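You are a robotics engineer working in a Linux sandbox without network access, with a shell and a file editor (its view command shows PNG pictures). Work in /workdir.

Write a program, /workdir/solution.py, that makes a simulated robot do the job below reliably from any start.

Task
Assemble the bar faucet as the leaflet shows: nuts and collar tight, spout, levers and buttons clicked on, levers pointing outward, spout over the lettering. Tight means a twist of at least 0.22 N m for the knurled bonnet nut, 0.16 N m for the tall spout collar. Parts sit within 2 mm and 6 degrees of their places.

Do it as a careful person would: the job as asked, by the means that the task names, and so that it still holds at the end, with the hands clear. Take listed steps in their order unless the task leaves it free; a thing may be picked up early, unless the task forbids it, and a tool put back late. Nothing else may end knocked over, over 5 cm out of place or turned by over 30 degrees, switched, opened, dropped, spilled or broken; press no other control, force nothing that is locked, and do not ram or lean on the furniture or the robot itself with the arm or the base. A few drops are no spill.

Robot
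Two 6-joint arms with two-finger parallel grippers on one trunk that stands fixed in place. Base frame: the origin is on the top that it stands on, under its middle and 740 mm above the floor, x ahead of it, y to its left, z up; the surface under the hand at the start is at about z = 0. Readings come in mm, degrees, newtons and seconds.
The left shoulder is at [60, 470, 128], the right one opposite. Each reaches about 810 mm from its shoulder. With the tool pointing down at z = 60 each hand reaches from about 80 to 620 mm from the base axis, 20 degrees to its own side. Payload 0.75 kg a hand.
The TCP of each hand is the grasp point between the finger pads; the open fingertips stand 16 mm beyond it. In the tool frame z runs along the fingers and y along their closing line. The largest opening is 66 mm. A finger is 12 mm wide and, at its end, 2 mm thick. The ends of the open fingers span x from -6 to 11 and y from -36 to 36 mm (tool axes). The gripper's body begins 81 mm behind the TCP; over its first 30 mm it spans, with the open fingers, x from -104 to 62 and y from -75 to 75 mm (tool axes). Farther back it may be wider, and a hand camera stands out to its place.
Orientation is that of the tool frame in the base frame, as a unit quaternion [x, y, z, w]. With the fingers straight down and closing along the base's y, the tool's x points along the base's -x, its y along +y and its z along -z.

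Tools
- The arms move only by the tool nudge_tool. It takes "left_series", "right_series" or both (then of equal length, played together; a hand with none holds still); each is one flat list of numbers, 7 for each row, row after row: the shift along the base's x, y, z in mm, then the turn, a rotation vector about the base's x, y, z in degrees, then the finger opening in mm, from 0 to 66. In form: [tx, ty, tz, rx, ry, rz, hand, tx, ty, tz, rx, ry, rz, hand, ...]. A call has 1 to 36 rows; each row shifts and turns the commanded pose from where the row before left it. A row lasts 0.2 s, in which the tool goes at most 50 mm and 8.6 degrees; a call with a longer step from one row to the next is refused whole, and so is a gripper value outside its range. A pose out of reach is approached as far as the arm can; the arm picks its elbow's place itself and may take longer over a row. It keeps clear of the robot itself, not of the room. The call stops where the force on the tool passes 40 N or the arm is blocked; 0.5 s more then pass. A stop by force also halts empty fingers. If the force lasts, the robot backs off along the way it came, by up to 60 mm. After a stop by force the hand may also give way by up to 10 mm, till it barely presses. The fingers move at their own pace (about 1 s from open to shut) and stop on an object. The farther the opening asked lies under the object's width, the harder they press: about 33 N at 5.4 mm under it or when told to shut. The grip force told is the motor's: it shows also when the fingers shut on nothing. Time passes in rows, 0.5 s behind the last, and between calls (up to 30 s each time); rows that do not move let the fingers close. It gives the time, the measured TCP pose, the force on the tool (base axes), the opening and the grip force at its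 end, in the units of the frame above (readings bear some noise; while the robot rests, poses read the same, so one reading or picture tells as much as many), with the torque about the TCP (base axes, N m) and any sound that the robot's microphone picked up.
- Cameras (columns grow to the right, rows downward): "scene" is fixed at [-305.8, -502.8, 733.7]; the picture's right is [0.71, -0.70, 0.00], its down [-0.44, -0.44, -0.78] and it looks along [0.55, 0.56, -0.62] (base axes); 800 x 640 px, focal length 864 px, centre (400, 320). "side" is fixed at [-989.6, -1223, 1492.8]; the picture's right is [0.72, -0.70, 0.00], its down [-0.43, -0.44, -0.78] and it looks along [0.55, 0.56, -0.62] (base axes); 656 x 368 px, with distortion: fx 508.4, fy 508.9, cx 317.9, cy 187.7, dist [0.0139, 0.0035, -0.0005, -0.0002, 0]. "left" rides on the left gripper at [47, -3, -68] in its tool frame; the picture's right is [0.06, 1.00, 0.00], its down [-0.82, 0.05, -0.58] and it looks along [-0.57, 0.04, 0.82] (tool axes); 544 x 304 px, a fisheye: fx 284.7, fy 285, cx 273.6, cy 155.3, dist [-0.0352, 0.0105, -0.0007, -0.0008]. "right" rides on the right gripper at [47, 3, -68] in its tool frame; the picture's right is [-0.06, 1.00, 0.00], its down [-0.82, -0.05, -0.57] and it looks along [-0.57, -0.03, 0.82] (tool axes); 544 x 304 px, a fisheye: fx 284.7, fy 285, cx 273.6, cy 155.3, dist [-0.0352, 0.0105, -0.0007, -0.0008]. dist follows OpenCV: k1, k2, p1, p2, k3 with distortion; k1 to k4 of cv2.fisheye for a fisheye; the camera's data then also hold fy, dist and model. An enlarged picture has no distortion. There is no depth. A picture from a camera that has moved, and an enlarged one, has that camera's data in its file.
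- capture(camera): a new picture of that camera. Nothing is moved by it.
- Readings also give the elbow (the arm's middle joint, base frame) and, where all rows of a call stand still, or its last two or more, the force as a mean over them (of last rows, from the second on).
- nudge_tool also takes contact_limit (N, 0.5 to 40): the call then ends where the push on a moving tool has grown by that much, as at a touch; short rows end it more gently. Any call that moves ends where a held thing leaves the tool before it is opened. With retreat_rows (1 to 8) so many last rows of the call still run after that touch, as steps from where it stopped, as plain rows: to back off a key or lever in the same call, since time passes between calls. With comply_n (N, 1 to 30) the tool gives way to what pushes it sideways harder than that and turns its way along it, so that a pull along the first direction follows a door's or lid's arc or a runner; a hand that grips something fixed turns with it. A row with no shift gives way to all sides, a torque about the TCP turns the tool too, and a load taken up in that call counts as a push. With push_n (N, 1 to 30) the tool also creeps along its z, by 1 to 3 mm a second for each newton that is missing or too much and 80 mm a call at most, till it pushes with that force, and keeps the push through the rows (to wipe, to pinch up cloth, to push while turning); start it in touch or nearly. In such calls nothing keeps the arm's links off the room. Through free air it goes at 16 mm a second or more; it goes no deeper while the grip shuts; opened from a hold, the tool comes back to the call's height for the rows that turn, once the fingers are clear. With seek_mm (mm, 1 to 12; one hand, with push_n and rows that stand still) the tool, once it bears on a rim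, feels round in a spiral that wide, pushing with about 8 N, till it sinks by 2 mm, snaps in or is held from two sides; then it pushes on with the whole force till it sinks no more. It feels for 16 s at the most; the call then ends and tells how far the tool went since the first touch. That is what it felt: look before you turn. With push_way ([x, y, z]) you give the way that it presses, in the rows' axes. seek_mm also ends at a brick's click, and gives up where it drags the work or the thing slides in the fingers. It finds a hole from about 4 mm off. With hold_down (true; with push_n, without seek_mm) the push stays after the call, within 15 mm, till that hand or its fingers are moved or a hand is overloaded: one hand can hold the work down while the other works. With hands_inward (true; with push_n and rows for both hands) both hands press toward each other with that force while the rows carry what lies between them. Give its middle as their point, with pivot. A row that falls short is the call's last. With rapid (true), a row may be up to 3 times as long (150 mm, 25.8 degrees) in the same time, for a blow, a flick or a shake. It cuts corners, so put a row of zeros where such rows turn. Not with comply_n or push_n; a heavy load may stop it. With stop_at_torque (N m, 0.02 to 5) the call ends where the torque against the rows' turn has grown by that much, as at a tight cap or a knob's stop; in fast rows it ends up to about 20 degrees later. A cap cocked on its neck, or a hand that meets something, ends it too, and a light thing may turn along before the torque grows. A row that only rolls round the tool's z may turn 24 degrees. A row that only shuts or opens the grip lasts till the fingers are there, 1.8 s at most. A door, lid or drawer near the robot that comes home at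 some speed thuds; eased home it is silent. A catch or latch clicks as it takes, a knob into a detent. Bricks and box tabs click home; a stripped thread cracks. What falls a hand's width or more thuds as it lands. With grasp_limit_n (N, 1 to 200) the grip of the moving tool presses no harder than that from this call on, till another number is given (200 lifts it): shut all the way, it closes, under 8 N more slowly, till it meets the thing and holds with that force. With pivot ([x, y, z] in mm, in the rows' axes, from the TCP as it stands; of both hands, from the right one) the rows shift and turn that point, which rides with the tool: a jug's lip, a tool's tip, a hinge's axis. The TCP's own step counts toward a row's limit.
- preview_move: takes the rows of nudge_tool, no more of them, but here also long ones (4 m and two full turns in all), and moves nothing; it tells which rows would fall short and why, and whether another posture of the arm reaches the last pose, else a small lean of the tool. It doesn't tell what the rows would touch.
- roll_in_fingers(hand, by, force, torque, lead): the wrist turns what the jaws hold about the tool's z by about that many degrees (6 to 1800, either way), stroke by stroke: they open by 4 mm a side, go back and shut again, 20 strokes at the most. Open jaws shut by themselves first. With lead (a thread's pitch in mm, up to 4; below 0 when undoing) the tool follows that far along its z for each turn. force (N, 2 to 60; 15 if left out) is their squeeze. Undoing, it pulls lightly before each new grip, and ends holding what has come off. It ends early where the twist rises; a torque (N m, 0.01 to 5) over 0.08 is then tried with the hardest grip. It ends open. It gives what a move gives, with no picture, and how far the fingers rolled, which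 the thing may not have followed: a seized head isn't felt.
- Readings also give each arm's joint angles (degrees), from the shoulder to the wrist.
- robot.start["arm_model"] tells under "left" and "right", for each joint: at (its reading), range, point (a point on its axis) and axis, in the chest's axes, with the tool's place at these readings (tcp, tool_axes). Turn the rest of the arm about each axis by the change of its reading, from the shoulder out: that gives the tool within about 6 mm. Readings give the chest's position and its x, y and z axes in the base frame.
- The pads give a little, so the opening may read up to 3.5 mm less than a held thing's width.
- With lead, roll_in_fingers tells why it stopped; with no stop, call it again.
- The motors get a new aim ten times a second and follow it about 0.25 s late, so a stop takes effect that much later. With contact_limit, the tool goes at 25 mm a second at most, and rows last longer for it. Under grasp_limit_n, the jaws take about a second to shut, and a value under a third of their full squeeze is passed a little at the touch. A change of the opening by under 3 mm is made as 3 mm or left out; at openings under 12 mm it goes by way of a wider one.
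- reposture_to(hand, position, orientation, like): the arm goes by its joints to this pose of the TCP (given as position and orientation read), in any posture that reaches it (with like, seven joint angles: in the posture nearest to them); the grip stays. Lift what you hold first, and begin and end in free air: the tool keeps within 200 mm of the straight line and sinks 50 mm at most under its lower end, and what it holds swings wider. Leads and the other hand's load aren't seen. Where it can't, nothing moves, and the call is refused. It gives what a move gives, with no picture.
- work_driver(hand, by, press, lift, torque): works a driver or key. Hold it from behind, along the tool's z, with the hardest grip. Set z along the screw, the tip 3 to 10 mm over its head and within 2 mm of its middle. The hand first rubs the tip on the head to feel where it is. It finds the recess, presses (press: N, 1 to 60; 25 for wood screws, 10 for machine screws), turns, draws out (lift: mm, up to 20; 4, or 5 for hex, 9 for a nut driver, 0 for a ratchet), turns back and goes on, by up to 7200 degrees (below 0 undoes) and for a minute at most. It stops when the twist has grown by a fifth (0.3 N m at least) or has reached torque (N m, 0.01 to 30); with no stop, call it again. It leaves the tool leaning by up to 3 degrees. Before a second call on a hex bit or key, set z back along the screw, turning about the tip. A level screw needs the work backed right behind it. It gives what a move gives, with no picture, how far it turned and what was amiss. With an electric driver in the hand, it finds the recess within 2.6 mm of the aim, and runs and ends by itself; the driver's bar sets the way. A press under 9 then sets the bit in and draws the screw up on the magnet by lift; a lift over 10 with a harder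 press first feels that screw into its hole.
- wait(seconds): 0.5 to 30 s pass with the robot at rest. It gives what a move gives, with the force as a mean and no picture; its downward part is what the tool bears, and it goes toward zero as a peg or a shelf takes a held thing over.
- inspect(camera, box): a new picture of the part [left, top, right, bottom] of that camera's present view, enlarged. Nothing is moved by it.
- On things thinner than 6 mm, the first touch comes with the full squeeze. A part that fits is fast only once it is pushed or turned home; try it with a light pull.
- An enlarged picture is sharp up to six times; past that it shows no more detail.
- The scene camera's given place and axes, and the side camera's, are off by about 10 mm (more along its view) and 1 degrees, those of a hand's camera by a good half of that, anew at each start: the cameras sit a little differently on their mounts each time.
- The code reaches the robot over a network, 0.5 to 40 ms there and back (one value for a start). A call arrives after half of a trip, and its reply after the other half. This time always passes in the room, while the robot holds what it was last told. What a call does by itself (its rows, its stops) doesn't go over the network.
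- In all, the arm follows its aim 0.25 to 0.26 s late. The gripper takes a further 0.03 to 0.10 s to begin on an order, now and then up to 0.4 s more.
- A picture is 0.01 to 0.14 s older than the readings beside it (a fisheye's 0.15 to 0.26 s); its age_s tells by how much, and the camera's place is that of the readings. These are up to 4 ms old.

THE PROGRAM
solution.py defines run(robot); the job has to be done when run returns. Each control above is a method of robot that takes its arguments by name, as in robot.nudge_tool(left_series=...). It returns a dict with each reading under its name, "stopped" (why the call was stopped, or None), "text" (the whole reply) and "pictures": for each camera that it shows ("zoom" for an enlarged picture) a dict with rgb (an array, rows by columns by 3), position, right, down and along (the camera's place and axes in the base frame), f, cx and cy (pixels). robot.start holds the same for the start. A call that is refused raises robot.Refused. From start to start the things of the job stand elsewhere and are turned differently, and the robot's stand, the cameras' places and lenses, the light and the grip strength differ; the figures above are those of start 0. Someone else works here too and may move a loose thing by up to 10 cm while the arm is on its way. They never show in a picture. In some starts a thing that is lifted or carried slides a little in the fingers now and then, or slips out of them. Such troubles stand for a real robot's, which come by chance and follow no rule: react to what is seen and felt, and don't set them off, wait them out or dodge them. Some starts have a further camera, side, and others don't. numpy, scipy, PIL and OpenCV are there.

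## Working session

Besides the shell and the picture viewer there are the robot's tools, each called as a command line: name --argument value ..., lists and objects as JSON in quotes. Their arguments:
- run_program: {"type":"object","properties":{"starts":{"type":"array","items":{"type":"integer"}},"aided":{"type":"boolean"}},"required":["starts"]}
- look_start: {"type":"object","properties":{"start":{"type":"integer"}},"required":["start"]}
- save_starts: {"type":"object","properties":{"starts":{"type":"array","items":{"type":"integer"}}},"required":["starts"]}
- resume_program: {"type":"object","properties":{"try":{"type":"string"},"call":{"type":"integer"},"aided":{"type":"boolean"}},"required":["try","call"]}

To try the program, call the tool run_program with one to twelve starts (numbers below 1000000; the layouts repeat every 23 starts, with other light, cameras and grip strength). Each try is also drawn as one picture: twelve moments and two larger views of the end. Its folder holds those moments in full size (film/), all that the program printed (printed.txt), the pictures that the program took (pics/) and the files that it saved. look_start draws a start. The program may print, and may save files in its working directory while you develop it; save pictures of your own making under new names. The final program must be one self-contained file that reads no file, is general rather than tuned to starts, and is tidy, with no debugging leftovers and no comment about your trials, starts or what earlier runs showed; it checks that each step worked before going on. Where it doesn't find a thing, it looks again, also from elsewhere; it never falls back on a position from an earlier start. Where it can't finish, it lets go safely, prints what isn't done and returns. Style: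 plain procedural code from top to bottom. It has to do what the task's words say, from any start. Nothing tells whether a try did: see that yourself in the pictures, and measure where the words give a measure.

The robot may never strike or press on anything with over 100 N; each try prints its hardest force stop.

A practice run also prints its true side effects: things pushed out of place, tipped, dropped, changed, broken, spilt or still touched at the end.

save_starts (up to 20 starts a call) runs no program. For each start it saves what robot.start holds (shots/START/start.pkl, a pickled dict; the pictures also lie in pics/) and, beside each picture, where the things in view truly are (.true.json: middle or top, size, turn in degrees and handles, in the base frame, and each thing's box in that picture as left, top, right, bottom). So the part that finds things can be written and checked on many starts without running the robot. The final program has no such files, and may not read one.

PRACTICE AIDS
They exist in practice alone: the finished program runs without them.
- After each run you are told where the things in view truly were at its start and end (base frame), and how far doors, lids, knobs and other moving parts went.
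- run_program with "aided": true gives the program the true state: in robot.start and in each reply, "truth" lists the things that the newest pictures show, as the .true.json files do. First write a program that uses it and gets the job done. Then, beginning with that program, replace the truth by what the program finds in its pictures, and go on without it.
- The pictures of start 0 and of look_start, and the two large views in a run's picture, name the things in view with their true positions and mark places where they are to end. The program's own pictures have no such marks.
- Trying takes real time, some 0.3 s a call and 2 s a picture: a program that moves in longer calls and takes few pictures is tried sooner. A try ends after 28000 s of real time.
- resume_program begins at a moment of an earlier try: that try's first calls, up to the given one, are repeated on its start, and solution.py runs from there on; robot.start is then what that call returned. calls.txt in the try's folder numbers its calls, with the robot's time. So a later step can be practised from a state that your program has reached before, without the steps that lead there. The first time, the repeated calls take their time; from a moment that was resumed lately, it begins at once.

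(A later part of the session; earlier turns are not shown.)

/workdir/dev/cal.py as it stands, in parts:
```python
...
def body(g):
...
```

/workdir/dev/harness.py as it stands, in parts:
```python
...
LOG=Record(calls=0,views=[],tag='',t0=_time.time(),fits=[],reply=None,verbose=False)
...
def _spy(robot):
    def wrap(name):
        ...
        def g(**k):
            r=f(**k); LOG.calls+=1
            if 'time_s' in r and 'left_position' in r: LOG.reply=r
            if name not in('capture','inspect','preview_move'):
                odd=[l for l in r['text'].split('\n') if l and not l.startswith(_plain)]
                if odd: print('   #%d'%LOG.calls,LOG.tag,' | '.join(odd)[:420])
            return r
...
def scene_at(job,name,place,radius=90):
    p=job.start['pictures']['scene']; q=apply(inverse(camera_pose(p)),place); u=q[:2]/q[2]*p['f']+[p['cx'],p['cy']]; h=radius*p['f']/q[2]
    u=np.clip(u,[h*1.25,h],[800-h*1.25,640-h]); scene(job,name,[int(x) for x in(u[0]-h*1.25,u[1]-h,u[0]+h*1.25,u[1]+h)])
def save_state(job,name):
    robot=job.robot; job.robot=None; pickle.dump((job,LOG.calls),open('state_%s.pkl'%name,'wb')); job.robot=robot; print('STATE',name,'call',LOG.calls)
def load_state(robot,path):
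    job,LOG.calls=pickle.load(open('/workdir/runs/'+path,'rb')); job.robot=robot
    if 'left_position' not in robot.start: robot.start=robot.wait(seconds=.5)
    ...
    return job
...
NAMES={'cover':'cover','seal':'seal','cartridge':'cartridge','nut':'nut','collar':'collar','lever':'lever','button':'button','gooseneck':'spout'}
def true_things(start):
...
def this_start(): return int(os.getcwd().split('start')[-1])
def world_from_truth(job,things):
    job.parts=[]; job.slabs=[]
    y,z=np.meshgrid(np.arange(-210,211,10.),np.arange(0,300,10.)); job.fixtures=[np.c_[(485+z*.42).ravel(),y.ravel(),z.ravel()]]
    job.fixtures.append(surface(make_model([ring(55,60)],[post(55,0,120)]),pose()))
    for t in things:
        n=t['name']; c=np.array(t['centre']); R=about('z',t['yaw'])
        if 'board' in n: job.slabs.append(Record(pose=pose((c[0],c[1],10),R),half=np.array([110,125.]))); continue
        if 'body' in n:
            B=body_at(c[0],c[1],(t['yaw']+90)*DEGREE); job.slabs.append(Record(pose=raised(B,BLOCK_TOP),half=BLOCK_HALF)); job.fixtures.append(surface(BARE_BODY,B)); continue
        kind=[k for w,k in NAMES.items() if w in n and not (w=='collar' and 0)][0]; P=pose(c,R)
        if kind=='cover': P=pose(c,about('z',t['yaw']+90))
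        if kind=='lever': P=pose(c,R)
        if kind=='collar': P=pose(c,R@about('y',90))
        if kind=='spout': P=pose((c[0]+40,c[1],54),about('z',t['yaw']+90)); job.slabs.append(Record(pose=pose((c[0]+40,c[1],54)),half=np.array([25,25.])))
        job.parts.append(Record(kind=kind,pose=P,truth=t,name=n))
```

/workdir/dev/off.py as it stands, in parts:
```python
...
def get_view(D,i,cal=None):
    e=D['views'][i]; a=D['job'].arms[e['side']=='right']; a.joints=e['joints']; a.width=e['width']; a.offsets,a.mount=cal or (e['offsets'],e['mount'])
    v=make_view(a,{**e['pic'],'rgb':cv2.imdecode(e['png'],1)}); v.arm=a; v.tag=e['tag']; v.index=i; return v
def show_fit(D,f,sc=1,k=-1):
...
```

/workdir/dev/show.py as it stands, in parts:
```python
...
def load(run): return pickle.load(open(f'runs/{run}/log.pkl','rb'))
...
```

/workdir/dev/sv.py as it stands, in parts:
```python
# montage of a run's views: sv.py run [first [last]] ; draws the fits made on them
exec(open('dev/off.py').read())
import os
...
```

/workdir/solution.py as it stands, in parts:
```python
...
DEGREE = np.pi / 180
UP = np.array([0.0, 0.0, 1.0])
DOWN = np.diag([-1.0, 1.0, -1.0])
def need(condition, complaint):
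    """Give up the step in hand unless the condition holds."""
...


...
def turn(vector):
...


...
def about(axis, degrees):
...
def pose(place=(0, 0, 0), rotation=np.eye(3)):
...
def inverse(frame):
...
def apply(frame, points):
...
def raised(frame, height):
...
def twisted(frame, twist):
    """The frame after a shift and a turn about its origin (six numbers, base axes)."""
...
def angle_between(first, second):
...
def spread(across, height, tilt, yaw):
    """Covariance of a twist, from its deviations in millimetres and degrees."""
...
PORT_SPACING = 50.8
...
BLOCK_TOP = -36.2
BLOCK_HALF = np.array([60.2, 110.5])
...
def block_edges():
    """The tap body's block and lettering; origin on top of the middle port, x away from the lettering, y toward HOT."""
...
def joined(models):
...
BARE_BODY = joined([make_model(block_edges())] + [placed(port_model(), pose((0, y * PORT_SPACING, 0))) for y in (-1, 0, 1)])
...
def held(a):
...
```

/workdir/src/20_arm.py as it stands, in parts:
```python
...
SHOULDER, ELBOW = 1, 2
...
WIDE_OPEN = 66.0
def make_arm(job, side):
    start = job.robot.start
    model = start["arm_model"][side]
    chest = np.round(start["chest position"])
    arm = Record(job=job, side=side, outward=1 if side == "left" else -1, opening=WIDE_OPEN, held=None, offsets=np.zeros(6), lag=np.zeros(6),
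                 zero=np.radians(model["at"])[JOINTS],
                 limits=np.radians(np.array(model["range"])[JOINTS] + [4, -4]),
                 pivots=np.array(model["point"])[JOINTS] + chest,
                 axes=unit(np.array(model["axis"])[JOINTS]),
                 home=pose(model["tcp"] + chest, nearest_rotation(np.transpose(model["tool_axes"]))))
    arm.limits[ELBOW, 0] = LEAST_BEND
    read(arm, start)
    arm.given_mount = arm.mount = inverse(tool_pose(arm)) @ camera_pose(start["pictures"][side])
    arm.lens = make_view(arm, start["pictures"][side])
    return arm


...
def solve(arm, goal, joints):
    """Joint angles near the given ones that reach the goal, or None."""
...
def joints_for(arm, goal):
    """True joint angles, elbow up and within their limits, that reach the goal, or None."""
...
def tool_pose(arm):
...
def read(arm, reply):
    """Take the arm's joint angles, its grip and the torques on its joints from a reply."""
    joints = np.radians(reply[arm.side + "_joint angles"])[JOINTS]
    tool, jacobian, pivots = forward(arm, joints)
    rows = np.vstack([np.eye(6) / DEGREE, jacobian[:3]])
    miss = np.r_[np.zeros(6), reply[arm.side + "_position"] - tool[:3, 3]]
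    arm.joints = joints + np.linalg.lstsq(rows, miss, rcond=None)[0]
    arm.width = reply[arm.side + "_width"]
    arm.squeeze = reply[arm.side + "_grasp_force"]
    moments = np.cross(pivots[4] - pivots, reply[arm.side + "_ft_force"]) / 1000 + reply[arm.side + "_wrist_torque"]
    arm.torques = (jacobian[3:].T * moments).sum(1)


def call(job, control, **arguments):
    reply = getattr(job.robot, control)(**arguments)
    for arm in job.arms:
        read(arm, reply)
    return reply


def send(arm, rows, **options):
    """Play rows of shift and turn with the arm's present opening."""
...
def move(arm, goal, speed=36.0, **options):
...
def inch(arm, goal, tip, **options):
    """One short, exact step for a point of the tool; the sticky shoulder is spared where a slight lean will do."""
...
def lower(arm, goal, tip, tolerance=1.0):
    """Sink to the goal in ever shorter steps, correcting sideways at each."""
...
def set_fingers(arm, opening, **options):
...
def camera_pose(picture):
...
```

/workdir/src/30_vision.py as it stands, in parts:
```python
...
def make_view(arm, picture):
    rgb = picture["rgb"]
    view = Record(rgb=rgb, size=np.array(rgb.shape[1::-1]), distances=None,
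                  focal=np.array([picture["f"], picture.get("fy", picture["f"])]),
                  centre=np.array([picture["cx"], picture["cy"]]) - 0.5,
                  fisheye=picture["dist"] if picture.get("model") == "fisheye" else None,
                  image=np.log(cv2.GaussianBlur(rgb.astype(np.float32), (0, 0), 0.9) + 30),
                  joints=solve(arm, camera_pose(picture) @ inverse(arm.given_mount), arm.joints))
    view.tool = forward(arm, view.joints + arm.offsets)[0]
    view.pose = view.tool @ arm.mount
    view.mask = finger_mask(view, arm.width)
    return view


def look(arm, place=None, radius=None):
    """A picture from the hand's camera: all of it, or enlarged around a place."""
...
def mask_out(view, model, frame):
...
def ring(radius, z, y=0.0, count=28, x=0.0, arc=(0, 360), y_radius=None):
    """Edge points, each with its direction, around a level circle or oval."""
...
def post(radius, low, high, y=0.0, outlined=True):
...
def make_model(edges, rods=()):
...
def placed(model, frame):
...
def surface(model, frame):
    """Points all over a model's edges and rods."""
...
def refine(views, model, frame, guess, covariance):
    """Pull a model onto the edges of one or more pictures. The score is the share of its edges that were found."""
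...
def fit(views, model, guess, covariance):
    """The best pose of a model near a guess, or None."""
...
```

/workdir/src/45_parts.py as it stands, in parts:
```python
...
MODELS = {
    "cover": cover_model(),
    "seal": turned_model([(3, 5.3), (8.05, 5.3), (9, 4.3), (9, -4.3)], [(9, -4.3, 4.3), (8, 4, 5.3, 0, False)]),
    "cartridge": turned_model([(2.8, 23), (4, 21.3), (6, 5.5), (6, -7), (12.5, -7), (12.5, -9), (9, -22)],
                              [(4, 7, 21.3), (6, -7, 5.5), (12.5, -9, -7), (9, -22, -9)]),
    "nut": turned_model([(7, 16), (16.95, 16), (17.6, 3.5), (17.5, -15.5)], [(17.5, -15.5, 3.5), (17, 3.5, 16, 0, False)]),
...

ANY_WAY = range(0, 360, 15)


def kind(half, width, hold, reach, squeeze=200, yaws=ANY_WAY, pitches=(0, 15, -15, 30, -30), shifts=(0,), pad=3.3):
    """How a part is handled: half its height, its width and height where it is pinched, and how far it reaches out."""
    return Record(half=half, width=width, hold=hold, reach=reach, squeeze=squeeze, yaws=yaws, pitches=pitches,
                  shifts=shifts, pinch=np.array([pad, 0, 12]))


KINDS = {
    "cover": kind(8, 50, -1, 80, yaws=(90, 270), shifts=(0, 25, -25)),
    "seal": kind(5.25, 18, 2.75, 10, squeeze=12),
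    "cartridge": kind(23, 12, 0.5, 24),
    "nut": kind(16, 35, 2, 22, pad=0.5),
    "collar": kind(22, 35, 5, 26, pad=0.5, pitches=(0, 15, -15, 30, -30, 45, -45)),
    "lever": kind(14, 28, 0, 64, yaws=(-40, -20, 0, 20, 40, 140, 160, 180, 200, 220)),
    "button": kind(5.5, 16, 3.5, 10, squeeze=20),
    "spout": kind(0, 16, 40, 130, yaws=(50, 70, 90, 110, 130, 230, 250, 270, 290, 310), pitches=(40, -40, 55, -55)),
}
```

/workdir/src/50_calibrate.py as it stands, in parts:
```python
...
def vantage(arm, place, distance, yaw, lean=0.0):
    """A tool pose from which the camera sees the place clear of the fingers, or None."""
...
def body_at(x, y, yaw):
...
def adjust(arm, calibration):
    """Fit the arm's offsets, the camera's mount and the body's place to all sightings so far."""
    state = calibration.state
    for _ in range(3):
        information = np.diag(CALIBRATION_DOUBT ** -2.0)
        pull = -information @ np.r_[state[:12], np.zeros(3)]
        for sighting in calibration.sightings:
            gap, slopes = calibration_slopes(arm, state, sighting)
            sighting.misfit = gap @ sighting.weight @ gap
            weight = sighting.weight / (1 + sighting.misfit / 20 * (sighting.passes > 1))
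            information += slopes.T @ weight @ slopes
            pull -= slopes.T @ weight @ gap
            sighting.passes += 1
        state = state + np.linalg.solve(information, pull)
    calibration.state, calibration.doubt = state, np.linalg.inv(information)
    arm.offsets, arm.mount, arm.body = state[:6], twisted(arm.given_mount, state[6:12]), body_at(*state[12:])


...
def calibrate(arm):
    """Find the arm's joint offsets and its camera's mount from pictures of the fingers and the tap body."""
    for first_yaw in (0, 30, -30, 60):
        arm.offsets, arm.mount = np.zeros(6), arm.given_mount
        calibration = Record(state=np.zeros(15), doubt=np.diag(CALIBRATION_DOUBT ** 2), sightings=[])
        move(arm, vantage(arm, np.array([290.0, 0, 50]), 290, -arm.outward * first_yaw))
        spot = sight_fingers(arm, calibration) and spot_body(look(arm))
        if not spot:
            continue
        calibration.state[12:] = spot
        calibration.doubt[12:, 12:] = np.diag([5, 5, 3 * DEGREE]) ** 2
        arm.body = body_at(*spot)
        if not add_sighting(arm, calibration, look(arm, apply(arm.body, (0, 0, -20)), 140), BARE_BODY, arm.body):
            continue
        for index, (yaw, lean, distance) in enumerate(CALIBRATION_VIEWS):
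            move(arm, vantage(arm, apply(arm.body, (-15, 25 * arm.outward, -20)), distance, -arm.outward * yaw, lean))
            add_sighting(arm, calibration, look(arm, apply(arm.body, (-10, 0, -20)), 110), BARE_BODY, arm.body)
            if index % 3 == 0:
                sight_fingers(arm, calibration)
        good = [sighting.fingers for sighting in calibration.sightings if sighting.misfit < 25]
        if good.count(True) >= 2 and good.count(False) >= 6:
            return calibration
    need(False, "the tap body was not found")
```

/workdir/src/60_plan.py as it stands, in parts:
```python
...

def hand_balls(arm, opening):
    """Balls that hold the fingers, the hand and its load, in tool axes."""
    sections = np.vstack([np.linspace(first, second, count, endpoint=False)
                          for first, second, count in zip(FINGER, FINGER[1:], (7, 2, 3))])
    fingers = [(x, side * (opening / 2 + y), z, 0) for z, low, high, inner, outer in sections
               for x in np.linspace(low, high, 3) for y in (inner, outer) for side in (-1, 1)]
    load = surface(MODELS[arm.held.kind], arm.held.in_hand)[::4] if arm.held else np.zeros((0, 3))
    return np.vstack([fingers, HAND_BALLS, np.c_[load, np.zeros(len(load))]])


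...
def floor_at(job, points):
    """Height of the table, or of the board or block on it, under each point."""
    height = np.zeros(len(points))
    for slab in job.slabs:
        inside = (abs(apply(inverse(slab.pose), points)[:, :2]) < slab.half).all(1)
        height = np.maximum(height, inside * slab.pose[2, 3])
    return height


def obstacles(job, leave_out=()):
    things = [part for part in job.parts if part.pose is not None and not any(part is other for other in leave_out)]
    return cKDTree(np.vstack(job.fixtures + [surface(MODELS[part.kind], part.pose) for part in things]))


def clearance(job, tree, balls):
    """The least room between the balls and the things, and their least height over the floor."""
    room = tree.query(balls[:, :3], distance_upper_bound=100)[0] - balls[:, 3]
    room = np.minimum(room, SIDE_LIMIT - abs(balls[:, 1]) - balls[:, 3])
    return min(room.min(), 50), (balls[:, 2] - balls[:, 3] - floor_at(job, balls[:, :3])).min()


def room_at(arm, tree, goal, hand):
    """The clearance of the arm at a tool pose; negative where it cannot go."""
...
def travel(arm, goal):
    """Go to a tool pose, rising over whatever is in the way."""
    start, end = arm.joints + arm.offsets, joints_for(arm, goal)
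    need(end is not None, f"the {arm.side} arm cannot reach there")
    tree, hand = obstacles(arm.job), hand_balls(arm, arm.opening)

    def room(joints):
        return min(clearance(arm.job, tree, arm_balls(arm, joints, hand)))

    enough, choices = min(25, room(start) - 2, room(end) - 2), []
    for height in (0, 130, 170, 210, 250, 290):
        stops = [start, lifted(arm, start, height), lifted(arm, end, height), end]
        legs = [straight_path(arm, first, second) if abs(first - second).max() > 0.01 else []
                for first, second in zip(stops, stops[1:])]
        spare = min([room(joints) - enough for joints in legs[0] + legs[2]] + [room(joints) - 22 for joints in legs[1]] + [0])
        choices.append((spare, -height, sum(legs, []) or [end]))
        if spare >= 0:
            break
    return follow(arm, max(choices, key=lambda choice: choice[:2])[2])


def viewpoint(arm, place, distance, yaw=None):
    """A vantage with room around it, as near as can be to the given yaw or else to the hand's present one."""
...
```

```bash
cd /workdir
python - <<'E'
p='src/20_arm.py'; s=open(p).read()
s=s.replace("offsets=np.zeros(6), lag=np.zeros(6),","offsets=np.zeros(6), shift=np.zeros(3),\n                 lag=np.zeros(6),")
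s=s.replace('reply[arm.side + "_position"] - tool[:3, 3]]','reply[arm.side + "_position"] + arm.shift - tool[:3, 3]]')
s=s.replace('''    for arm in job.arms:
        read(arm, reply)
    return reply
''','''    for arm in job.arms:
        read(arm, reply)
    job.clicks += "click" in reply["text"]
    return reply
''')
open(p,'w').write(s)
p='src/30_vision.py'; s=open(p).read()
s=s.replace("solve(arm, camera_pose(picture) @ inverse","solve(arm, pose(arm.shift) @ camera_pose(picture) @ inverse")
open(p,'w').write(s)
p='src/50_calibrate.py'; s=open(p).read()
s=s.replace("arm.offsets, arm.mount, arm.body = state[:6], twisted(arm.given_mount, state[6:12]), body_at(*state[12:])","calibration.body = body_at(*state[12:])\n    arm.offsets, arm.mount = state[:6].copy(), twisted(arm.given_mount, state[6:12])")
s=s.replace("arm.body = body_at(*spot)","body = body_at(*spot)").replace("look(arm, apply(arm.body, (0, 0, -20)), 140), BARE_BODY, arm.body)","look(arm, apply(body, (0, 0, -20)), 140), BARE_BODY, body)")
s=s.replace('''            move(arm, vantage(arm, apply(arm.body,''','''            body = calibration.body
            move(arm, vantage(arm, apply(body,''').replace("arm.body","body")
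s=s.replace("            return calibration\n","            return calibration.state[12:]\n").replace('from pictures of the fingers and the tap body."""','from pictures; gives the tap body\'s x, y and yaw."""')
s+='''

def rebase(arm, seen, agreed):
    """Turn and shift the arm's model so that it has the tap body where both arms agree it is."""
    arm.offsets[0] += (agreed[2] - seen[2]) * arm.axes[0, 2]
    base = arm.pivots[0]
    arm.shift = body_at(*agreed)[:3, 3] - base - turn(UP * (agreed[2] - seen[2])) @ (body_at(*seen)[:3, 3] - base)
    arm.pivots, arm.home = arm.pivots + arm.shift, pose(arm.shift) @ arm.home
'''
open(p,'w').write(s)
p='src/60_plan.py'; s=open(p).read()
s=s.replace("for slab in job.slabs:","for slab in job.slabs + [Record(pose=raised(job.body, BLOCK_TOP), half=BLOCK_HALF)]:")
a=s.index("def obstacles("); b=s.index("def clearance(")
s=s[:a]+'''def obstacles(job, but=None, port=None):
    """Points on everything but one part, or but the stack on the port at this y."""
    points = job.fixtures + [apply(job.body, np.vstack(block_edges())[:, :3])]
    points += [surface(MODELS[part.kind], part.pose) for part in job.loose if part is not but]
    if port is None:
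        points.append(surface(BARE_BODY, job.body))
    points += [surface(MODELS[spot.kind], job.body @ spot.seat) for spot in job.mounted
               if port is None or spot.y != port and spot.kind != "cover"]
    return cKDTree(np.vstack(points))


'''+s[b:]
s=s.replace('''def hand_balls(arm, opening):
    """Balls that hold the fingers, the hand and its load, in tool axes."""''','''def hand_balls(opening, held=None):
    """Balls that hold the fingers, the hand and its load, in tool axes."""''').replace("surface(MODELS[arm.held.kind], arm.held.in_hand)[::4] if arm.held else","surface(MODELS[held.kind], held.in_hand)[::4] if held else").replace("hand_balls(arm, arm.opening)","hand_balls(max(arm.width, arm.opening), arm.held)")
s+='''

def park(arm):
    if np.linalg.norm(tool_pose(arm)[:3, 3] - parking(arm)[:3, 3]) > 40:
        travel(arm, parking(arm))


def parking(arm):
    return pose((260, 260 * arm.outward, 260), DOWN)


def make_way_for(arm):
    park(next(other for other in arm.job.arms if other is not arm))
'''
open(p,'w').write(s)
p='src/45_parts.py'; s=open(p).read()
s=s[:s.index("ANY_WAY")]+'''ANY_WAY = range(0, 360, 15)


def kind(half, width, hold, reach, slant, squeeze=200, yaws=ANY_WAY, pitches=(0, 15, 30, 45), shifts=(0,), pad=3.3):
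    """How a part is handled: half its height, its width and height at the pinch, how far it reaches out,
    and the most that the fingers may slant against its axis while it is mounted."""
    return Record(half=half, width=width, hold=hold, reach=reach, slant=slant, squeeze=squeeze, yaws=yaws, shifts=shifts,
                  pitches=sorted({sign * pitch for pitch in pitches for sign in (-1, 1)}), pinch=np.array([pad, 0, 12]))


KINDS = {
    "cover": kind(8, 50, -1, 80, 30, yaws=(90, 270), pitches=(0, 15, 25), shifts=(0, 25, -25)),
    "seal": kind(5.25, 18, 2.5, 10, 15, squeeze=12),
    "cartridge": kind(23, 12, -0.5, 24, 30),
    "nut": kind(16, 35, 2, 22, 0, pad=0.5),
    "collar": kind(22, 35, 5, 26, 0, pad=0.5),
    "lever": kind(14, 28, 0, 64, 15, yaws=(-40, -20, 0, 20, 40, 140, 160, 180, 200, 220)),
    "button": kind(5.5, 16, 3.5, 10, 15, squeeze=20),
    "spout": kind(30, 16, 40, 130, 60, yaws=(50, 70, 90, 110, 130, 230, 250, 270, 290, 310), pitches=(40, 55)),
}


def make_spot(kind_name, port, entry, height, colour=None, yaws=ANY_WAY):
    """A place on the tap body: the part's height over the ports where it starts to go on, and where it ends."""
    return Record(kind=kind_name, y=port * PORT_SPACING, entry=entry, height=height, colour=colour, yaws=yaws, seat=None,
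                  name=f"the {colour + ' ' if colour else ''}{kind_name} at the {('middle', 'hot', 'cold')[port]} port")


def leaflet_steps():
    sides = ((1, "red"), (-1, "blue"))
    return ([make_spot("cover", 0, 8, -28, yaws=(0, 180))]
            + [make_spot("seal", port, 5.25, -21) for port in (1, 0, -1)]
            + [make_spot("cartridge", port, 23, 9) for port, _ in sides]
            + [make_spot("nut", port, 48, 4) for port, _ in sides]
            + [make_spot("collar", 0, 22, 10)]
            + [make_spot("lever", port, 46, 34, colour, (90 * port,)) for port, colour in sides]
            + [make_spot("button", port, 53.5, 48, colour) for port, colour in sides]
            + [make_spot("spout", 0, 62, 32, yaws=(0,))])
'''
open(p,'w').write(s)
E
cat > src/70_handle.py <<'E'

# ---------------------------------------------------------------- picking up and setting down

def in_axes(rotation, covariance):
    both = np.kron(np.eye(2), rotation)
    return both @ covariance @ both.T


def sight_part(arm, part, covariance, earlier=()):
    """Look at a loose part and correct its pose; gives the picture, or None where the part is not seen."""
    view = look(arm, part.pose[:3, 3], KINDS[part.kind].reach + 22)
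    found = fit([view], MODELS[part.kind], part.pose, covariance)
    if found is None or found.score < 0.3:
        return None
    part.pose = refine([*earlier, view], MODELS[part.kind], found.pose, part.pose, covariance).pose
    return view


def sight_held(arm):
    """Look how the part lies between the fingers."""
    part, tool = arm.held, tool_pose(arm)
    need(arm.width > KINDS[part.kind].width - 6, f"the {part.kind} is not between the fingers")
    view = look(arm, apply(tool, part.in_hand[:3, 3]), KINDS[part.kind].reach + 22)
    doubt = in_axes(tool[:3, :3], np.diag(np.r_[2.5, 0.5, 2.5, np.radians([1, 4, 2])] ** 2))
    found = fit([view], MODELS[part.kind], view.tool @ part.in_hand, doubt)
    need(found and found.score > 0.25, f"the {part.kind} is not seen between the fingers")
    part.in_hand = inverse(view.tool) @ found.pose


def ease(arm, tree, goal, hand, over):
    """The cost of going down to a tool pose from some way over it; infinite where there is no room."""
    room, height = room_at(arm, tree, goal, hand)
    if room > 2 and height > 1.5:
        room = min(room, room_at(arm, tree, raised(goal, over), hand)[0], 22)
        if room > 2:
            joints = joints_for(arm, raised(goal, over)) / DEGREE
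            return 150 / room + 0.04 * abs(joints[5]) + 0.05 * abs(joints[3]) + 0.2 * max(50 - joints[ELBOW], 0)
    return np.inf


def opening_for(part):
    return min(KINDS[part.kind].width + 20, WIDE_OPEN)


def grips(arm, part):
    """The grips on a part that the arm has room for, best first: tool poses in the part's axes with the closing line level."""
    spec, up = KINDS[part.kind], part.pose[2, :3]
    tree, hand = obstacles(arm.job, but=part), hand_balls(opening_for(part))
    tilted = up[2] < np.cos(10 * DEGREE) and spec.yaws is ANY_WAY
    choices = []
    for yaw in np.degrees(np.arctan2(up[1], up[0])) + np.array([0, 180]) if tilted else spec.yaws:
        for pitch in spec.pitches:
            for shift in spec.shifts:
                grip = pose((0, shift, spec.hold), about("z", yaw) @ about("y", pitch) @ DOWN) @ pose(-spec.pinch)
                steepness = angle_between(-grip[:3, 2], up)
                if steepness < 58:
                    cost = ease(arm, tree, part.pose @ grip, hand, 35) + 0.5 * abs(pitch) + 0.3 * abs(shift) + 0.2 * steepness
                    choices.append(Record(cost=cost, pose=grip, slant=abs(pitch)))
    return sorted((choice for choice in choices if choice.cost < np.inf), key=lambda choice: choice.cost)


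def best_yaw(arm, tree, frame, yaws, part, in_hand, over):
    """The cost and the yaw at which a part, held so, is best brought down to the frame."""
    hand = hand_balls(KINDS[part.kind].width + 12)
    return min((ease(arm, tree, frame @ pose(rotation=about("z", yaw)) @ inverse(in_hand), hand, over), yaw) for yaw in yaws)


def pick(arm, part, grip):
    spec = KINDS[part.kind]
    arm.opening = opening_for(part)
    travel(arm, raised(part.pose @ grip, 38))
    first = sight_part(arm, part, spread(3, 1.5, 1.5, 3))
    need(first, f"the {part.kind} is no longer there")
    lower(arm, raised(part.pose @ grip, min(spec.half - spec.hold, 8) + 8), spec.pinch, 2.5)
    need(sight_part(arm, part, spread(1.5, 1.2, 1.5, 2), [first]), f"the {part.kind} is no longer there")
    lower(arm, part.pose @ grip, spec.pinch, 1.3)
    set_fingers(arm, 0, grasp_limit_n=spec.squeeze)
    part.in_hand = inverse(tool_pose(arm)) @ part.pose
    part.in_hand[1, 3] -= apply(part.in_hand, apply(grip, spec.pinch))[1]
    need(abs(arm.width - spec.width + 1) < 4, f"the fingers missed the {part.kind}")
    arm.held, arm.job.loose = part, [other for other in arm.job.loose if other is not part]
    move(arm, raised(tool_pose(arm), 35), 20)
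    sight_held(arm)


def let_go(arm, rise=35):
    set_fingers(arm, arm.width + 13)
    arm.held = None
    move(arm, raised(tool_pose(arm), rise), 20)


def free_place(arm, part, in_hand, reachers):
    """A pose on the bare table, within the reach of these arms, where the part can be stood upright; or None."""
    job, spec = arm.job, KINDS[part.kind]
    tree = obstacles(job, but=part)
    places = np.array([(x, y, spec.half) for x in range(110, 460, 15) for y in range(-300, 301, 15)], float)
    room = tree.query(places)[0] - spec.reach
    for step in ring(spec.reach + 15, 0, count=8)[:, :3]:
        room -= 100 * (floor_at(job, places + step) > 0)
    span = np.max([np.hypot(*(places - other.pivots[0])[:, :2].T) for other in reachers], 0)
    merit = np.minimum(room, 55) - 0.5 * np.maximum(span - 500, 0) - 0.03 * np.linalg.norm(places - job.body[:3, 3], axis=1)
    for index in np.argsort(-merit)[:40:4]:
        cost, yaw = best_yaw(arm, tree, pose(places[index]), ANY_WAY[::2], part, in_hand, 30)
        if cost < 30 and room[index] > 15:
            return pose(places[index], about("z", yaw))
    return None


def set_down(arm, place):
    part = arm.held
    travel(arm, raised(place @ inverse(part.in_hand), 28))
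    sight_held(arm)
    lower(arm, raised(place @ inverse(part.in_hand), -0.5), part.in_hand[:3, 3], 4)
    part.pose = pose((*apply(tool_pose(arm), part.in_hand[:3, 3])[:2], place[2, 3]), place[:3, :3])
    let_go(arm)
    arm.job.loose.append(part)


def mounting_way(arm, spot, part, in_hand):
    """The cost and the yaw of mounting a part that is held so."""
    tree, frame = obstacles(arm.job, but=part, port=spot.y), arm.job.body @ pose((0, spot.y, spot.height))
    return best_yaw(arm, tree, frame, spot.yaws, part, in_hand, spot.entry - spot.height + 22)


def plan_for(job, part, spot, arms):
    """An arm and a grip with which the part can be mounted, or else also a place to stand it for a better grip."""
    options = sorted(((grip.cost, index, grip, arm) for arm in arms for index, grip in enumerate(grips(arm, part))),
                     key=lambda option: option[:2])
    direct = [(cost + mounting_way(arm, spot, part, inverse(grip.pose))[0], arm, grip.pose, None)
              for cost, _, grip, arm in [option for option in options if option[2].slant <= KINDS[part.kind].slant][:8]]
    if any(choice[0] < 80 for choice in direct):
        return min(direct, key=lambda choice: choice[0])[1:]
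    mounter = min(job.arms, key=lambda arm: np.linalg.norm(apply(job.body, (0, spot.y, 0)) - arm.pivots[0]))
    for _, _, grip, arm in options[:6]:
        place = free_place(arm, part, inverse(grip.pose), [arm, mounter])
        if place is not None:
            return arm, grip.pose, place
    need(False, f"there is no room to grip the {part.kind}")


def fetch(job, spot):
    """Get the part for a spot into a hand that can mount it."""
    for _ in range(4):
        part = find(job, spot)
        arm = plan_for(job, part, spot, job.arms)[0]
        make_way_for(arm)
        arm.opening = WIDE_OPEN
        travel(arm, viewpoint(arm, part.pose[:3, 3], 150 + KINDS[part.kind].reach // 2))
        need(sight_part(arm, part, spread(6, 2, 3, 5)), f"the {part.kind} is no longer there")
        _, grip, place = plan_for(job, part, spot, [arm])
        pick(arm, part, grip)
        if place is None:
            return arm
        set_down(arm, place)
    need(False, f"the {spot.kind} could not be brought into reach")
E
cat > src/80_mount.py <<'E'

# ---------------------------------------------------------------- mounting

def assembly(job):
    return joined([BARE_BODY] + [placed(MODELS[spot.kind], spot.seat) for spot in job.mounted if spot.kind != "seal"])


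def sight_body(arm):
    job = arm.job
    view = look(arm, apply(job.body, (0, 0, -10)), 120)
    if arm.held:
        mask_out(view, MODELS[arm.held.kind], view.tool @ arm.held.in_hand)
    found = fit([view], assembly(job), job.body, spread(2, 1, 0.2, 1))
    need(found and found.score > 0.3, "the tap body is not where it was")
    job.body = found.pose


def held_at(arm):
    """The held part's pose in the tap body's axes."""
    return inverse(arm.job.body) @ tool_pose(arm) @ arm.held.in_hand


def goal_at(arm, spot, height):
    """The tool pose that holds the part over its spot at this height."""
    return arm.job.body @ raised(spot.seat, height - spot.height) @ inverse(arm.held.in_hand)


def foot(part):
    return apply(part.in_hand, (0, 0, -KINDS[part.kind].half))


def bring_over(arm, spot):
    cost, yaw = mounting_way(arm, spot, arm.held, arm.held.in_hand)
    need(cost < np.inf, f"there is no room to mount the {spot.kind}")
    spot.seat = pose((0, spot.y, spot.height), about("z", yaw))
    travel(arm, goal_at(arm, spot, spot.entry + 22))
    sight_held(arm)
    sight_body(arm)
    lower(arm, goal_at(arm, spot, spot.entry + 4), foot(arm.held), 0.8)


def sink(arm, spot, height, step=6):
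    """Go down toward a height in short steps till the part is there or is held up; gives the height it got to."""
    now, stalls = held_at(arm)[2, 3], 0
    while now > height + 1 and stalls < 2:
        aim = max(height, now - step)
        inch(arm, goal_at(arm, spot, aim), foot(arm.held))
        before, now = now, held_at(arm)[2, 3]
        stalls = stalls + 1 if before - now < 0.25 * (before - aim) else 0
    return now
E
python - <<'E'
p='dev/harness.py'; s=open(p).read()
s=s.replace("if 'time_s' in r and","if 'truth' in r: LOG.truth=r['truth']\n            if 'time_s' in r and")
s=s[:s.index("def world_from_truth")]+'''def part_from_truth(t):
    n=t['name']; c=np.array(t['centre']); R=about('z',t['yaw']); ks=[k for w,k in NAMES.items() if w in n and 'board' not in n]
    if not ks: return None
    kind=ks[0]; P=pose(c,R); colour=None
    if kind=='cover': P=pose(c,about('z',t['yaw']+90))
    if kind=='lever': colour=n.split()[0]; P=pose(c,about('z',t['yaw']+180*(colour=='red')))@pose((-24.5,0,0))
    if kind=='collar' and t['tilt']>45: P=pose(c,R@about('y',90))
    if kind=='spout': P=pose((c[0]+44,c[1],54),about('z',t['yaw']+90))
    return Record(kind=kind,pose=P,truth=t,name=n,colour=colour)
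def world_from_truth(job,things):
    job.slabs=[]; job.loose=[p for p in map(part_from_truth,things) if p]
    y,z=np.meshgrid(np.arange(-210,211,10.),np.arange(0,300,10.)); job.fixtures=[np.c_[(485+z*.42).ravel(),y.ravel(),z.ravel()]]
    job.fixtures.append(surface(make_model([ring(55,60)],[post(55,0,120)]),pose()))
    for t in things:
        c=t['centre']
        if 'board' in t['name']: job.slabs.append(Record(pose=pose((c[0],c[1],10),about('z',t['yaw'])),half=np.array([110,125.])))
        if 'gooseneck' in t['name']: job.slabs.append(Record(pose=pose((c[0]+44,c[1],54)),half=np.array([22,22.])))
    b=sorted([p for p in job.loose if p.kind=='button'],key=lambda p:-p.pose[1,3])
    for p,c in zip(b,('red','blue')): p.colour=c
'''
open(p,'w').write(s)
E
cat > dev/xlib.py <<'E'
def st(a,t=''):
    T=tool_pose(a); extra=''
    if a.held is not None: P=held_at(a); extra='part %s tilt %.1f'%(P[:3,3].round(1),angle_between(P[:3,2],UP))
    else: extra='tool %s'%(inverse(a.job.body)@T)[:3,3].round(1)
    print('  ',LOG.calls,t,extra,'w',a.width,'tq',a.torques.round(1),'Fz',LOG.reply[a.side+'_ft_force'][2])
def true_of(job,spot):
    job.robot.capture(camera='scene'); T=getattr(LOG,'truth',[]); B=[t for t in T if 'body' in t['name']]
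    if not B: return
    B=body_at(*B[0]['centre'][:2],(B[0]['yaw']+90)*DEGREE); out=[]
    for t in T:
        p=part_from_truth(t)
        if p and p.kind==spot.kind:
            c=apply(inverse(B),t['centre'])
            if abs(c[1]-spot.y)<45 and abs(c[0])<60: out.append('%s yaw %d tilt %d'%(c.round(1),t['yaw'],t['tilt']))
    print('   TRUE',spot.name,out,'body',B[:2,3])
def find(job,spot):
    c=[p for p in job.loose if p.kind==spot.kind and p.colour==spot.colour]; need(c,'none left'); here=apply(job.body,(0,spot.y*4,0))
    job.last=min(c,key=lambda p:np.linalg.norm(p.pose[:3,3]-here)); return job.last
def refind(job):
    p=job.last; C=[]
    for cam in('scene','left','right'):
        job.robot.capture(camera=cam); C+=[q for q in map(part_from_truth,LOG.truth) if q and q.kind==p.kind and q.colour in(None,p.colour)]
    C=[q for q in C if np.linalg.norm(q.pose[:2,3]-job.body[:2,3])>70 and all(o is p or o.kind!=p.kind or np.linalg.norm(o.pose[:3,3]-q.pose[:3,3])>22 for o in job.loose)]
    if C: p.pose=min(C,key=lambda q:np.linalg.norm(q.pose[:3,3]-p.pose[:3,3])).pose
    if not any(o is p for o in job.loose): job.loose.append(p)
def begin(robot):
    job=Record(robot=robot,start=robot.start,clicks=0,mounted=[],body=body_at(290,0,0)); job.arms=[make_arm(job,s) for s in('left','right')]
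    world_from_truth(job,true_things(this_start())); LOG.tag='cal'; seen=[]
    for a in job.arms: make_way_for(a); seen.append(calibrate(a))
    agreed=np.mean(seen,0); job.body=body_at(*agreed)
    for a,s in zip(job.arms,seen): rebase(a,s,agreed)
    print('shifts',[a.shift for a in job.arms]); save_state(job,'cal'); return job
def resume(robot,path):
    job=load_state(robot,path); job.start=pickle.load(open('/workdir/shots/%d/start.pkl'%(this_start()%23),'rb')); return job
def get(job,spot):
    for k in range(4):
        LOG.tag='get '+spot.kind
        try: a=fetch(job,spot); print(spot.name,a.side,'in hand',a.held.in_hand[:3,3],a.held.in_hand[:3,2]); LOG.tag='put '+spot.kind; return a
        except RuntimeError as e:
            print('TROUBLE',LOG.calls,e)
            for a in job.arms:
                if tool_pose(a)[2,3]<120: set_fingers(a,max(a.width+15,a.opening)); a.held=None; move(a,raised(tool_pose(a),50))
                a.held=None
            refind(job)
    raise SystemError
S=PORT_SPACING; Z=np.zeros(6)
_mv=make_view
def make_view(arm,picture):
    v=_mv(arm,picture); LOG.views[-1]['shift']=arm.shift.copy(); return v
E
python - <<'E'
p='dev/off.py'; s=open(p).read()
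s=s.replace("a.offsets,a.mount=cal or (e['offsets'],e['mount'])","a.offsets,a.mount=cal or (e['offsets'],e['mount'])\n    d=e.get('shift',np.zeros(3))-a.shift; a.shift=a.shift+d; a.pivots=a.pivots+d; a.home=pose(d)@a.home")
open(p,'w').write(s)
E
cat > dev/x5.py <<'E'
def experiment(robot):
    job=begin(robot)
    for spot in leaflet_steps():
        a=get(job,spot); bring_over(a,spot); k=spot.kind; st(a,'hover')
        if k=='cover': sink(a,spot,spot.height,10); st(a)
        elif k=='seal': sink(a,spot,2); st(a)
        elif k=='cartridge':
            sink(a,spot,0); st(a,'sunk'); send(a,[Z]*10,push_n=12); st(a,'push'); sight_held(a); st(a)
        elif k in('nut','collar'):
            sink(a,spot,-5,8); st(a,'sunk'); sight_held(a); st(a); true_of(job,spot)
            for i in range(4):
                r=call(job,'roll_in_fingers',hand=a.side,by=720,force=20,torque=.3 if k=='nut' else .22,lead=1.5); st(a,'rolled'); true_of(job,spot)
                if 'twist' in r['text'] or 'torque' in r['text'].split('wrist_torque')[-1]: break
            a.opening=a.width
        else:
            sink(a,spot,spot.height-15); st(a,'sunk'); sight_held(a); st(a); true_of(job,spot)
            for f in(8,16,24):
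                c=job.clicks; send(a,[Z]*8,push_n=f,push_way=[0,0,-1]); st(a,'push %d'%f)
                if job.clicks>c: break
            try: sight_held(a); st(a)
            except RuntimeError as e: print(e)
        let_go(a,50 if k=='cover' else 35); job.mounted.append(spot); true_of(job,spot)
        LOG.tag='check '+k; a.opening=66; travel(a,viewpoint(a,apply(job.body,(0,spot.y,spot.height)),140 if k!='spout' else 260)); look(a,apply(job.body,(0,spot.y,spot.height)),50 if k!='spout' else 140)
        if k not in('cover','seal'): scene_at(job,k,job.body[:3,3]+[0,0,20])
    for a in job.arms: park(a)
E
./mk "dev/xlib.py dev/x5.py"
```

```text
(no output)
```

run_program --starts '[0]' --aided true

```text
start 0: the program ran to its end; ended at 617 s after 308 calls; force stops 0; side effects: none; picture: runs/021_start0/film.png
truly, at the start (base frame, mm): brass tap body middle [248.0, 7.0, 36.0], turned -88.0 degrees; chrome deck cover middle [385.0, 316.0, 18.0], turned 154.0 degrees; seat seal middle [196.0, 168.0, 15.0], turned 162.0 degrees; seat seal middle [324.0, 412.0, 5.0], turned 70.0 degrees; seat seal middle [429.0, 202.0, 5.0], turned 35.0 degrees; valve cartridge middle [263.0, 320.0, 33.0], turned -92.0 degrees; valve cartridge middle [151.0, -26.0, 23.0], turned 173.0 degrees; knurled bonnet nut middle [394.0, 91.0, 16.0], turned -113.0 degrees; knurled bonnet nut middle [290.0, -369.0, 21.0], turned 11.0 degrees; tall spout collar middle [325.0, -207.0, 28.0], turned 54.0 degrees; red banded lever middle [260.0, -202.0, 24.0], turned -90.0 degrees; blue banded lever middle [193.0, -230.0, 24.0], turned -5.0 degrees; index button middle [380.0, -165.0, 16.0], turned -90.0 degrees; index button middle [380.0, -225.0, 16.0],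 turned -90.0 degrees; gooseneck spout middle [325.0, -310.0, 100.0], turned -90.0 degrees; spout parts board middle [285.0, -240.0, 27.0], turned -90.0 degrees
truly, at the end (base frame, mm): brass tap body middle [250.0, 6.0, 36.0], turned -88.0 degrees; chrome deck cover middle [250.0, 5.0, 44.0], turned 92.0 degrees; seat seal middle [248.0, 57.0, 51.0], turned 153.0 degrees; seat seal middle [252.0, -44.0, 51.0], turned 15.0 degrees; valve cartridge middle [247.0, 57.0, 80.0], turned -131.0 degrees; valve cartridge middle [252.0, -45.0, 80.0], turned -129.0 degrees; knurled bonnet nut middle [247.0, 57.0, 73.0], turned -58.0 degrees; knurled bonnet nut middle [252.0, -45.0, 73.0], turned 79.0 degrees; tall spout collar middle [323.0, -205.0, 28.0], turned 138.0 degrees; red banded lever middle [260.0, -202.0, 24.0], turned -90.0 degrees; blue banded lever middle [193.0, -230.0, 24.0], turned -5.0 degrees; index button middle [380.0, -165.0, 16.0], turned -90.0 degrees; index button middle [380.0, -225.0, 16.0], turned -90.0 degrees; gooseneck spout middle [325.0, -310.0, 100.0], turned -90.0 degrees; spout parts board middle [285.0, -240.0, 27.0], turned -90.0 degrees; valve parts board middle [272.0, 274.0, 5.0], turned -92.0 degrees
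   294 rolled part [  0.5 -49.7   0.3] tilt 3.8 w 34.3 tq [ 0.1  0.8 -0.6 -0.2  0.3 -0.1] Fz 1.0
   TRUE the nut at the cold port ['[  0.2 -51.    1. ] yaw 80 tilt 0'] body [250.   6.]
   #296 put nut fingers rolled: 3.0 | strokes: 3 | stopped: the arm has no room for the strokes
   296 rolled part [  0.6 -50.    2.5] tilt 3.5 w 34.5 tq [ 0.6 -0.8 -2.7  0.   0.4 -0. ] Fz 6.9
   TRUE the nut at the cold port ['[  0.2 -51.    1. ] yaw 79 tilt 0'] body [250.   6.]
   #298 put nut stopped: the force on the tool changed by as much as was asked; the commanded pose is now the measured one | fingers rolled: 0.0 | strokes: 0
   298 rolled part [ -0.6 -50.2  20.4] tilt 2.3 w 66.0 tq [ 0.4 -0.3  0.8 -0.1 -0.4  0. ] Fz -2.5
   TRUE the nut at the cold port ['[  0.2 -51.    1. ] yaw 79 tilt 0'] body [250.   6.]
   TRUE the nut at the cold port ['[  0.2 -51.    1. ] yaw 79 tilt 0'] body [250.   6.]
TROUBLE 307 the collar is no longer there
Traceback (most recent call last):
  File "solution.py", line 1239, in get
    try: a=fetch(job,spot); print(spot.name,a.side,'in hand',a.held.in_hand[:3,3],a.held.in_hand[:3,2]); LOG.tag='put '+spot.kind; return a
           ~~~~~^^^^^^^^^^
  File "solution.py", line 1070, in fetch
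    need(sight_part(arm, part, spread(6, 2, 3, 5)), f"the {part.kind} is no longer there")
    ~~~~^^^^^^^^^^^^^^^^^^^^^^^^^^^^^^^^^^^^^^^^^^^^^^^^^^^^^^^^^^^^^^^^^^^^^^^^^^^^^^^^^^
  File "solution.py", line 22, in need
    raise RuntimeError(complaint)
RuntimeError: the collar is no longer there

During handling of the above exception, another exception occurred:

Traceback (most recent call last):
  File "solution.py", line 1170, in run
    try: (globals().get('experiment') or _run)(_spy(robot))
         ~~~~~~~~~~~~~~~~~~~~~~~~~~~~~~~~~~~~~^^^^^^^^^^^^^
  File "solution.py", line 1254, in experiment
    a=get(job,spot); bring_over(a,spot); k=spot.kind; st(a,'hover')
  File "solution.py", line 1243, in get
    if tool_pose(a)[2,3]<120: set_fingers(a,max(a.width+15,a.opening)); a.held=None; move(a,raised(tool_pose(a),50))
                                                                                     ~~~~^^^^^^^^^^^^^^^^^^^^^^^^^^^
  File "solution.py", line 224, in move
    need(end is not None, f"the {arm.side} arm cannot reach there")
    ~~~~^^^^^^^^^^^^^^^^^^^^^^^^^^^^^^^^^^^^^^^^^^^^^^^^^^^^^^^^^^^
  File "solution.py", line 22, in need
    raise RuntimeError(complaint)
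RuntimeError: the right arm cannot reach there

calls 308 real 495 cpu 42
```

```bash
cd /workdir; ./tr 90 | cut -c1-230 | grep -v '^ *File\|^ *[~^]'
```

```text
shifts [array([-4.19,  4.5 ,  0.  ]), array([-7.73, -4.46,  0.  ])]
STATE cal call 48
the cover at the middle port left in hand [ 1.97 -0.24  9.69] [ 0.01  0.   -1.  ]
   65 hover part [ 0.4  0.1 13.2] tilt 0.6 w 49.1 tq [-0.5 -1.8  0.3  0.1 -0.3 -0. ] Fz -0.3
   70  part [  0.2  -0.2 -27.9] tilt 0.1 w 49.1 tq [-0.1 -3.5 -2.8 -0.   0.5 -0. ] Fz 9.6
   TRUE the cover at the middle port ['[  1.  -0. -28.] yaw 93 tilt 0'] body [248.   7.]
the seal at the hot port left in hand [ 4.59 -0.31 13.63] [ 0. -0. -1.]
   94 hover part [ 0.1 50.8  9.1] tilt 0.1 w 16.7 tq [ 0.  -1.4 -1.6  0.1  0.5  0. ] Fz 5.8
   96  part [ 0.2 51.1  3. ] tilt 0.2 w 16.7 tq [-0.1 -3.4  1.4 -0.1 -0.2 -0. ] Fz 0.5
   TRUE the seal at the hot port ['[  0.8  51.  -21. ] yaw 154 tilt 0'] body [248.   7.]
the seal at the middle port left in hand [ 2.14 -0.31 14.89] [ 0.01  0.   -1.  ]
   120 hover part [-0.5  0.2  7.9] tilt 0.5 w 17.2 tq [-0.1 -1.5 -1.3  0.  -0.4 -0. ] Fz 2.8
   121  part [-0.5  0.4  0.7] tilt 0.2 w 17.2 tq [ 0.1 -2.3 -2.3 -0.   0.5 -0. ] Fz 7.9
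   TRUE the seal at the middle port ['[  1.   1. -21.] yaw 15 tilt 0'] body [248.   7.]
the seal at the cold port left in hand [ 3.5  -0.32 13.7 ] [ 0.01 -0.   -1.  ]
   145 hover part [  0.1 -50.3   7.2] tilt 0.2 w 17.0 tq [-0.3  0.3  1.8 -0.  -0.4  0. ] Fz -7.0
   147  part [ -0.1 -50.6   1.6] tilt 0.2 w 17.0 tq [-0.1  0.  -2.6  0.   0.5 -0. ] Fz 9.1
   TRUE the seal at the cold port ['[  1.3 -50.1 -21. ] yaw 15 tilt 0'] body [248.   7.]
the cartridge at the hot port left in hand [ 2.23 -0.31 13.64] [-0.01 -0.   -1.  ]
   170 hover part [ 0.4 50.8 28. ] tilt 0.2 w 11.1 tq [ 0.1  4.2 -1.   0.1  0.4  0. ] Fz -0.2
   176 sunk part [-0.1 50.6  6.7] tilt 0.7 w 11.1 tq [ 0.6 -1.7 -3.5 -0.1  0.7 -0. ] Fz 10.2
   177 push part [ 0.  50.3  6.7] tilt 1.3 w 11.1 tq [ 0.9 -5.9 -4.3 -0.   0.7 -0. ] Fz 16.2
   178  part [-0.2 51.   8.1] tilt 1.0 w 11.1 tq [ 0.9 -5.9 -4.3 -0.   0.7 -0. ] Fz 16.2
   TRUE the cartridge at the hot port ['[-0.2 51.   8. ] yaw -132 tilt 0'] body [248.   7.]
the cartridge at the cold port right in hand [ 2.27 -0.02 12.44] [-0.01 -0.   -1.  ]
   203 hover part [ -0.4 -51.3  26.5] tilt 0.5 w 11.1 tq [-0.2  3.9 -1.6  0.   0.4 -0. ] Fz 1.5
   208 sunk part [  0.4 -50.9   6.8] tilt 0.3 w 11.1 tq [ 0.3 -1.9 -2.8 -0.1  0.4  0.1] Fz 8.3
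   209 push part [  0.8 -50.3   6.9] tilt 1.3 w 11.1 tq [ 0.8 -6.7 -5.6  0.   0.5  0. ] Fz 18.5
   210  part [  0.4 -50.8   8.6] tilt 1.5 w 11.1 tq [ 0.8 -6.7 -5.6  0.   0.5  0. ] Fz 18.5
   TRUE the cartridge at the cold port ['[  1.3 -50.1   8. ] yaw -128 tilt 0'] body [248.   7.]
the nut at the hot port left in hand [ 0.66 -0.27 10.  ] [ 0.  0. -1.]
   237 hover part [ 0.5 50.4 53.1] tilt 0.3 w 33.8 tq [-0.  -1.  -1.8  0.1  0.5  0. ] Fz 6.3
   247 sunk part [-0.6 50.6  2.7] tilt 0.8 w 33.8 tq [ 0.2 -2.5 -2.   0.4  0.6  0. ] Fz 8.0
   248  part [-0.7 51.   3.3] tilt 0.9 w 33.8 tq [ 0.2 -2.5 -2.   0.4  0.6  0. ] Fz 8.0
   TRUE the nut at the hot port ['[-1.2 51.1  2. ] yaw -131 tilt 0'] body [249.   7.]
   #250 put nut fingers rolled: 288.0 | strokes: 5
   250 rolled part [  6.1  50.4 -12.6] tilt 4.2 w 65.8 tq [-0.8 -0.  -2.5 -0.   0.4 -0. ] Fz 5.0
   TRUE the nut at the hot port ['[ 0.7 51.   1. ] yaw -56 tilt 0'] body [248.   7.]
   #252 put nut fingers rolled: 7.0 | strokes: 2 | stopped: the twist at the wrist rose to the torque asked for
   252 rolled part [  3.2  47.9 -27.8] tilt 4.0 w 66.0 tq [ 0.2 -0.   0.2  0.   0.2  0.1] Fz 0.1
   TRUE the nut at the hot port ['[-0.4 50.1  1. ] yaw -58 tilt 0'] body [250.   7.]
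   TRUE the nut at the hot port ['[-0.4 50.1  1. ] yaw -58 tilt 0'] body [250.   7.]
the nut at the cold port right in hand [ 0.15 -0.01 13.31] [-0.   -0.02 -1.  ]
   280 hover part [ -0.8 -51.1  53. ] tilt 0.6 w 34.2 tq [ 0.1  3.6 -1.1  0.1  0.3 -0. ] Fz 1.8
   289 sunk part [  0.7 -50.8   2.5] tilt 0.9 w 34.2 tq [-0.4 -5.4 -1.9  0.   0.1 -0. ] Fz 9.1
   290  part [  0.7 -50.9   2.7] tilt 1.0 w 34.2 tq [-0.4 -5.4 -1.9  0.   0.1 -0. ] Fz 9.1
   TRUE the nut at the cold port ['[ -0.7 -51.    2. ] yaw -179 tilt 0'] body [250.   6.]
   #292 put nut fingers rolled: 249.0 | strokes: 6 | stopped: the arm has no room for the strokes
   292 rolled part [  0.1 -50.9   1.1] tilt 3.4 w 33.7 tq [ 0.1 -2.1  1.  -0.1 -0.3 -0.1] Fz -0.5
   TRUE the nut at the cold port ['[ -0.7 -51.    1. ] yaw -65 tilt 0'] body [250.   6.]
   #294 put nut fingers rolled: 214.0 | strokes: 5 | stopped: the arm has no room for the strokes
   294 rolled part [  0.5 -49.7   0.3] tilt 3.8 w 34.3 tq [ 0.1  0.8 -0.6 -0.2  0.3 -0.1] Fz 1.0
   TRUE the nut at the cold port ['[  0.2 -51.    1. ] yaw 80 tilt 0'] body [250.   6.]
   #296 put nut fingers rolled: 3.0 | strokes: 3 | stopped: the arm has no room for the strokes
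   296 rolled part [  0.6 -50.    2.5] tilt 3.5 w 34.5 tq [ 0.6 -0.8 -2.7  0.   0.4 -0. ] Fz 6.9
   TRUE the nut at the cold port ['[  0.2 -51.    1. ] yaw 79 tilt 0'] body [250.   6.]
   #298 put nut stopped: the force on the tool changed by as much as was asked; the commanded pose is now the measured one | fingers rolled: 0.0 | strokes: 0
   298 rolled part [ -0.6 -50.2  20.4] tilt 2.3 w 66.0 tq [ 0.4 -0.3  0.8 -0.1 -0.4  0. ] Fz -2.5
   TRUE the nut at the cold port ['[  0.2 -51.    1. ] yaw 79 tilt 0'] body [250.   6.]
   TRUE the nut at the cold port ['[  0.2 -51.    1. ] yaw 79 tilt 0'] body [250.   6.]
TROUBLE 307 the collar is no longer there
Traceback (most recent call last):
RuntimeError: the collar is no longer there

During handling of the above exception, another exception occurred:

Traceback (most recent call last):
RuntimeError: the right arm cannot reach there
```

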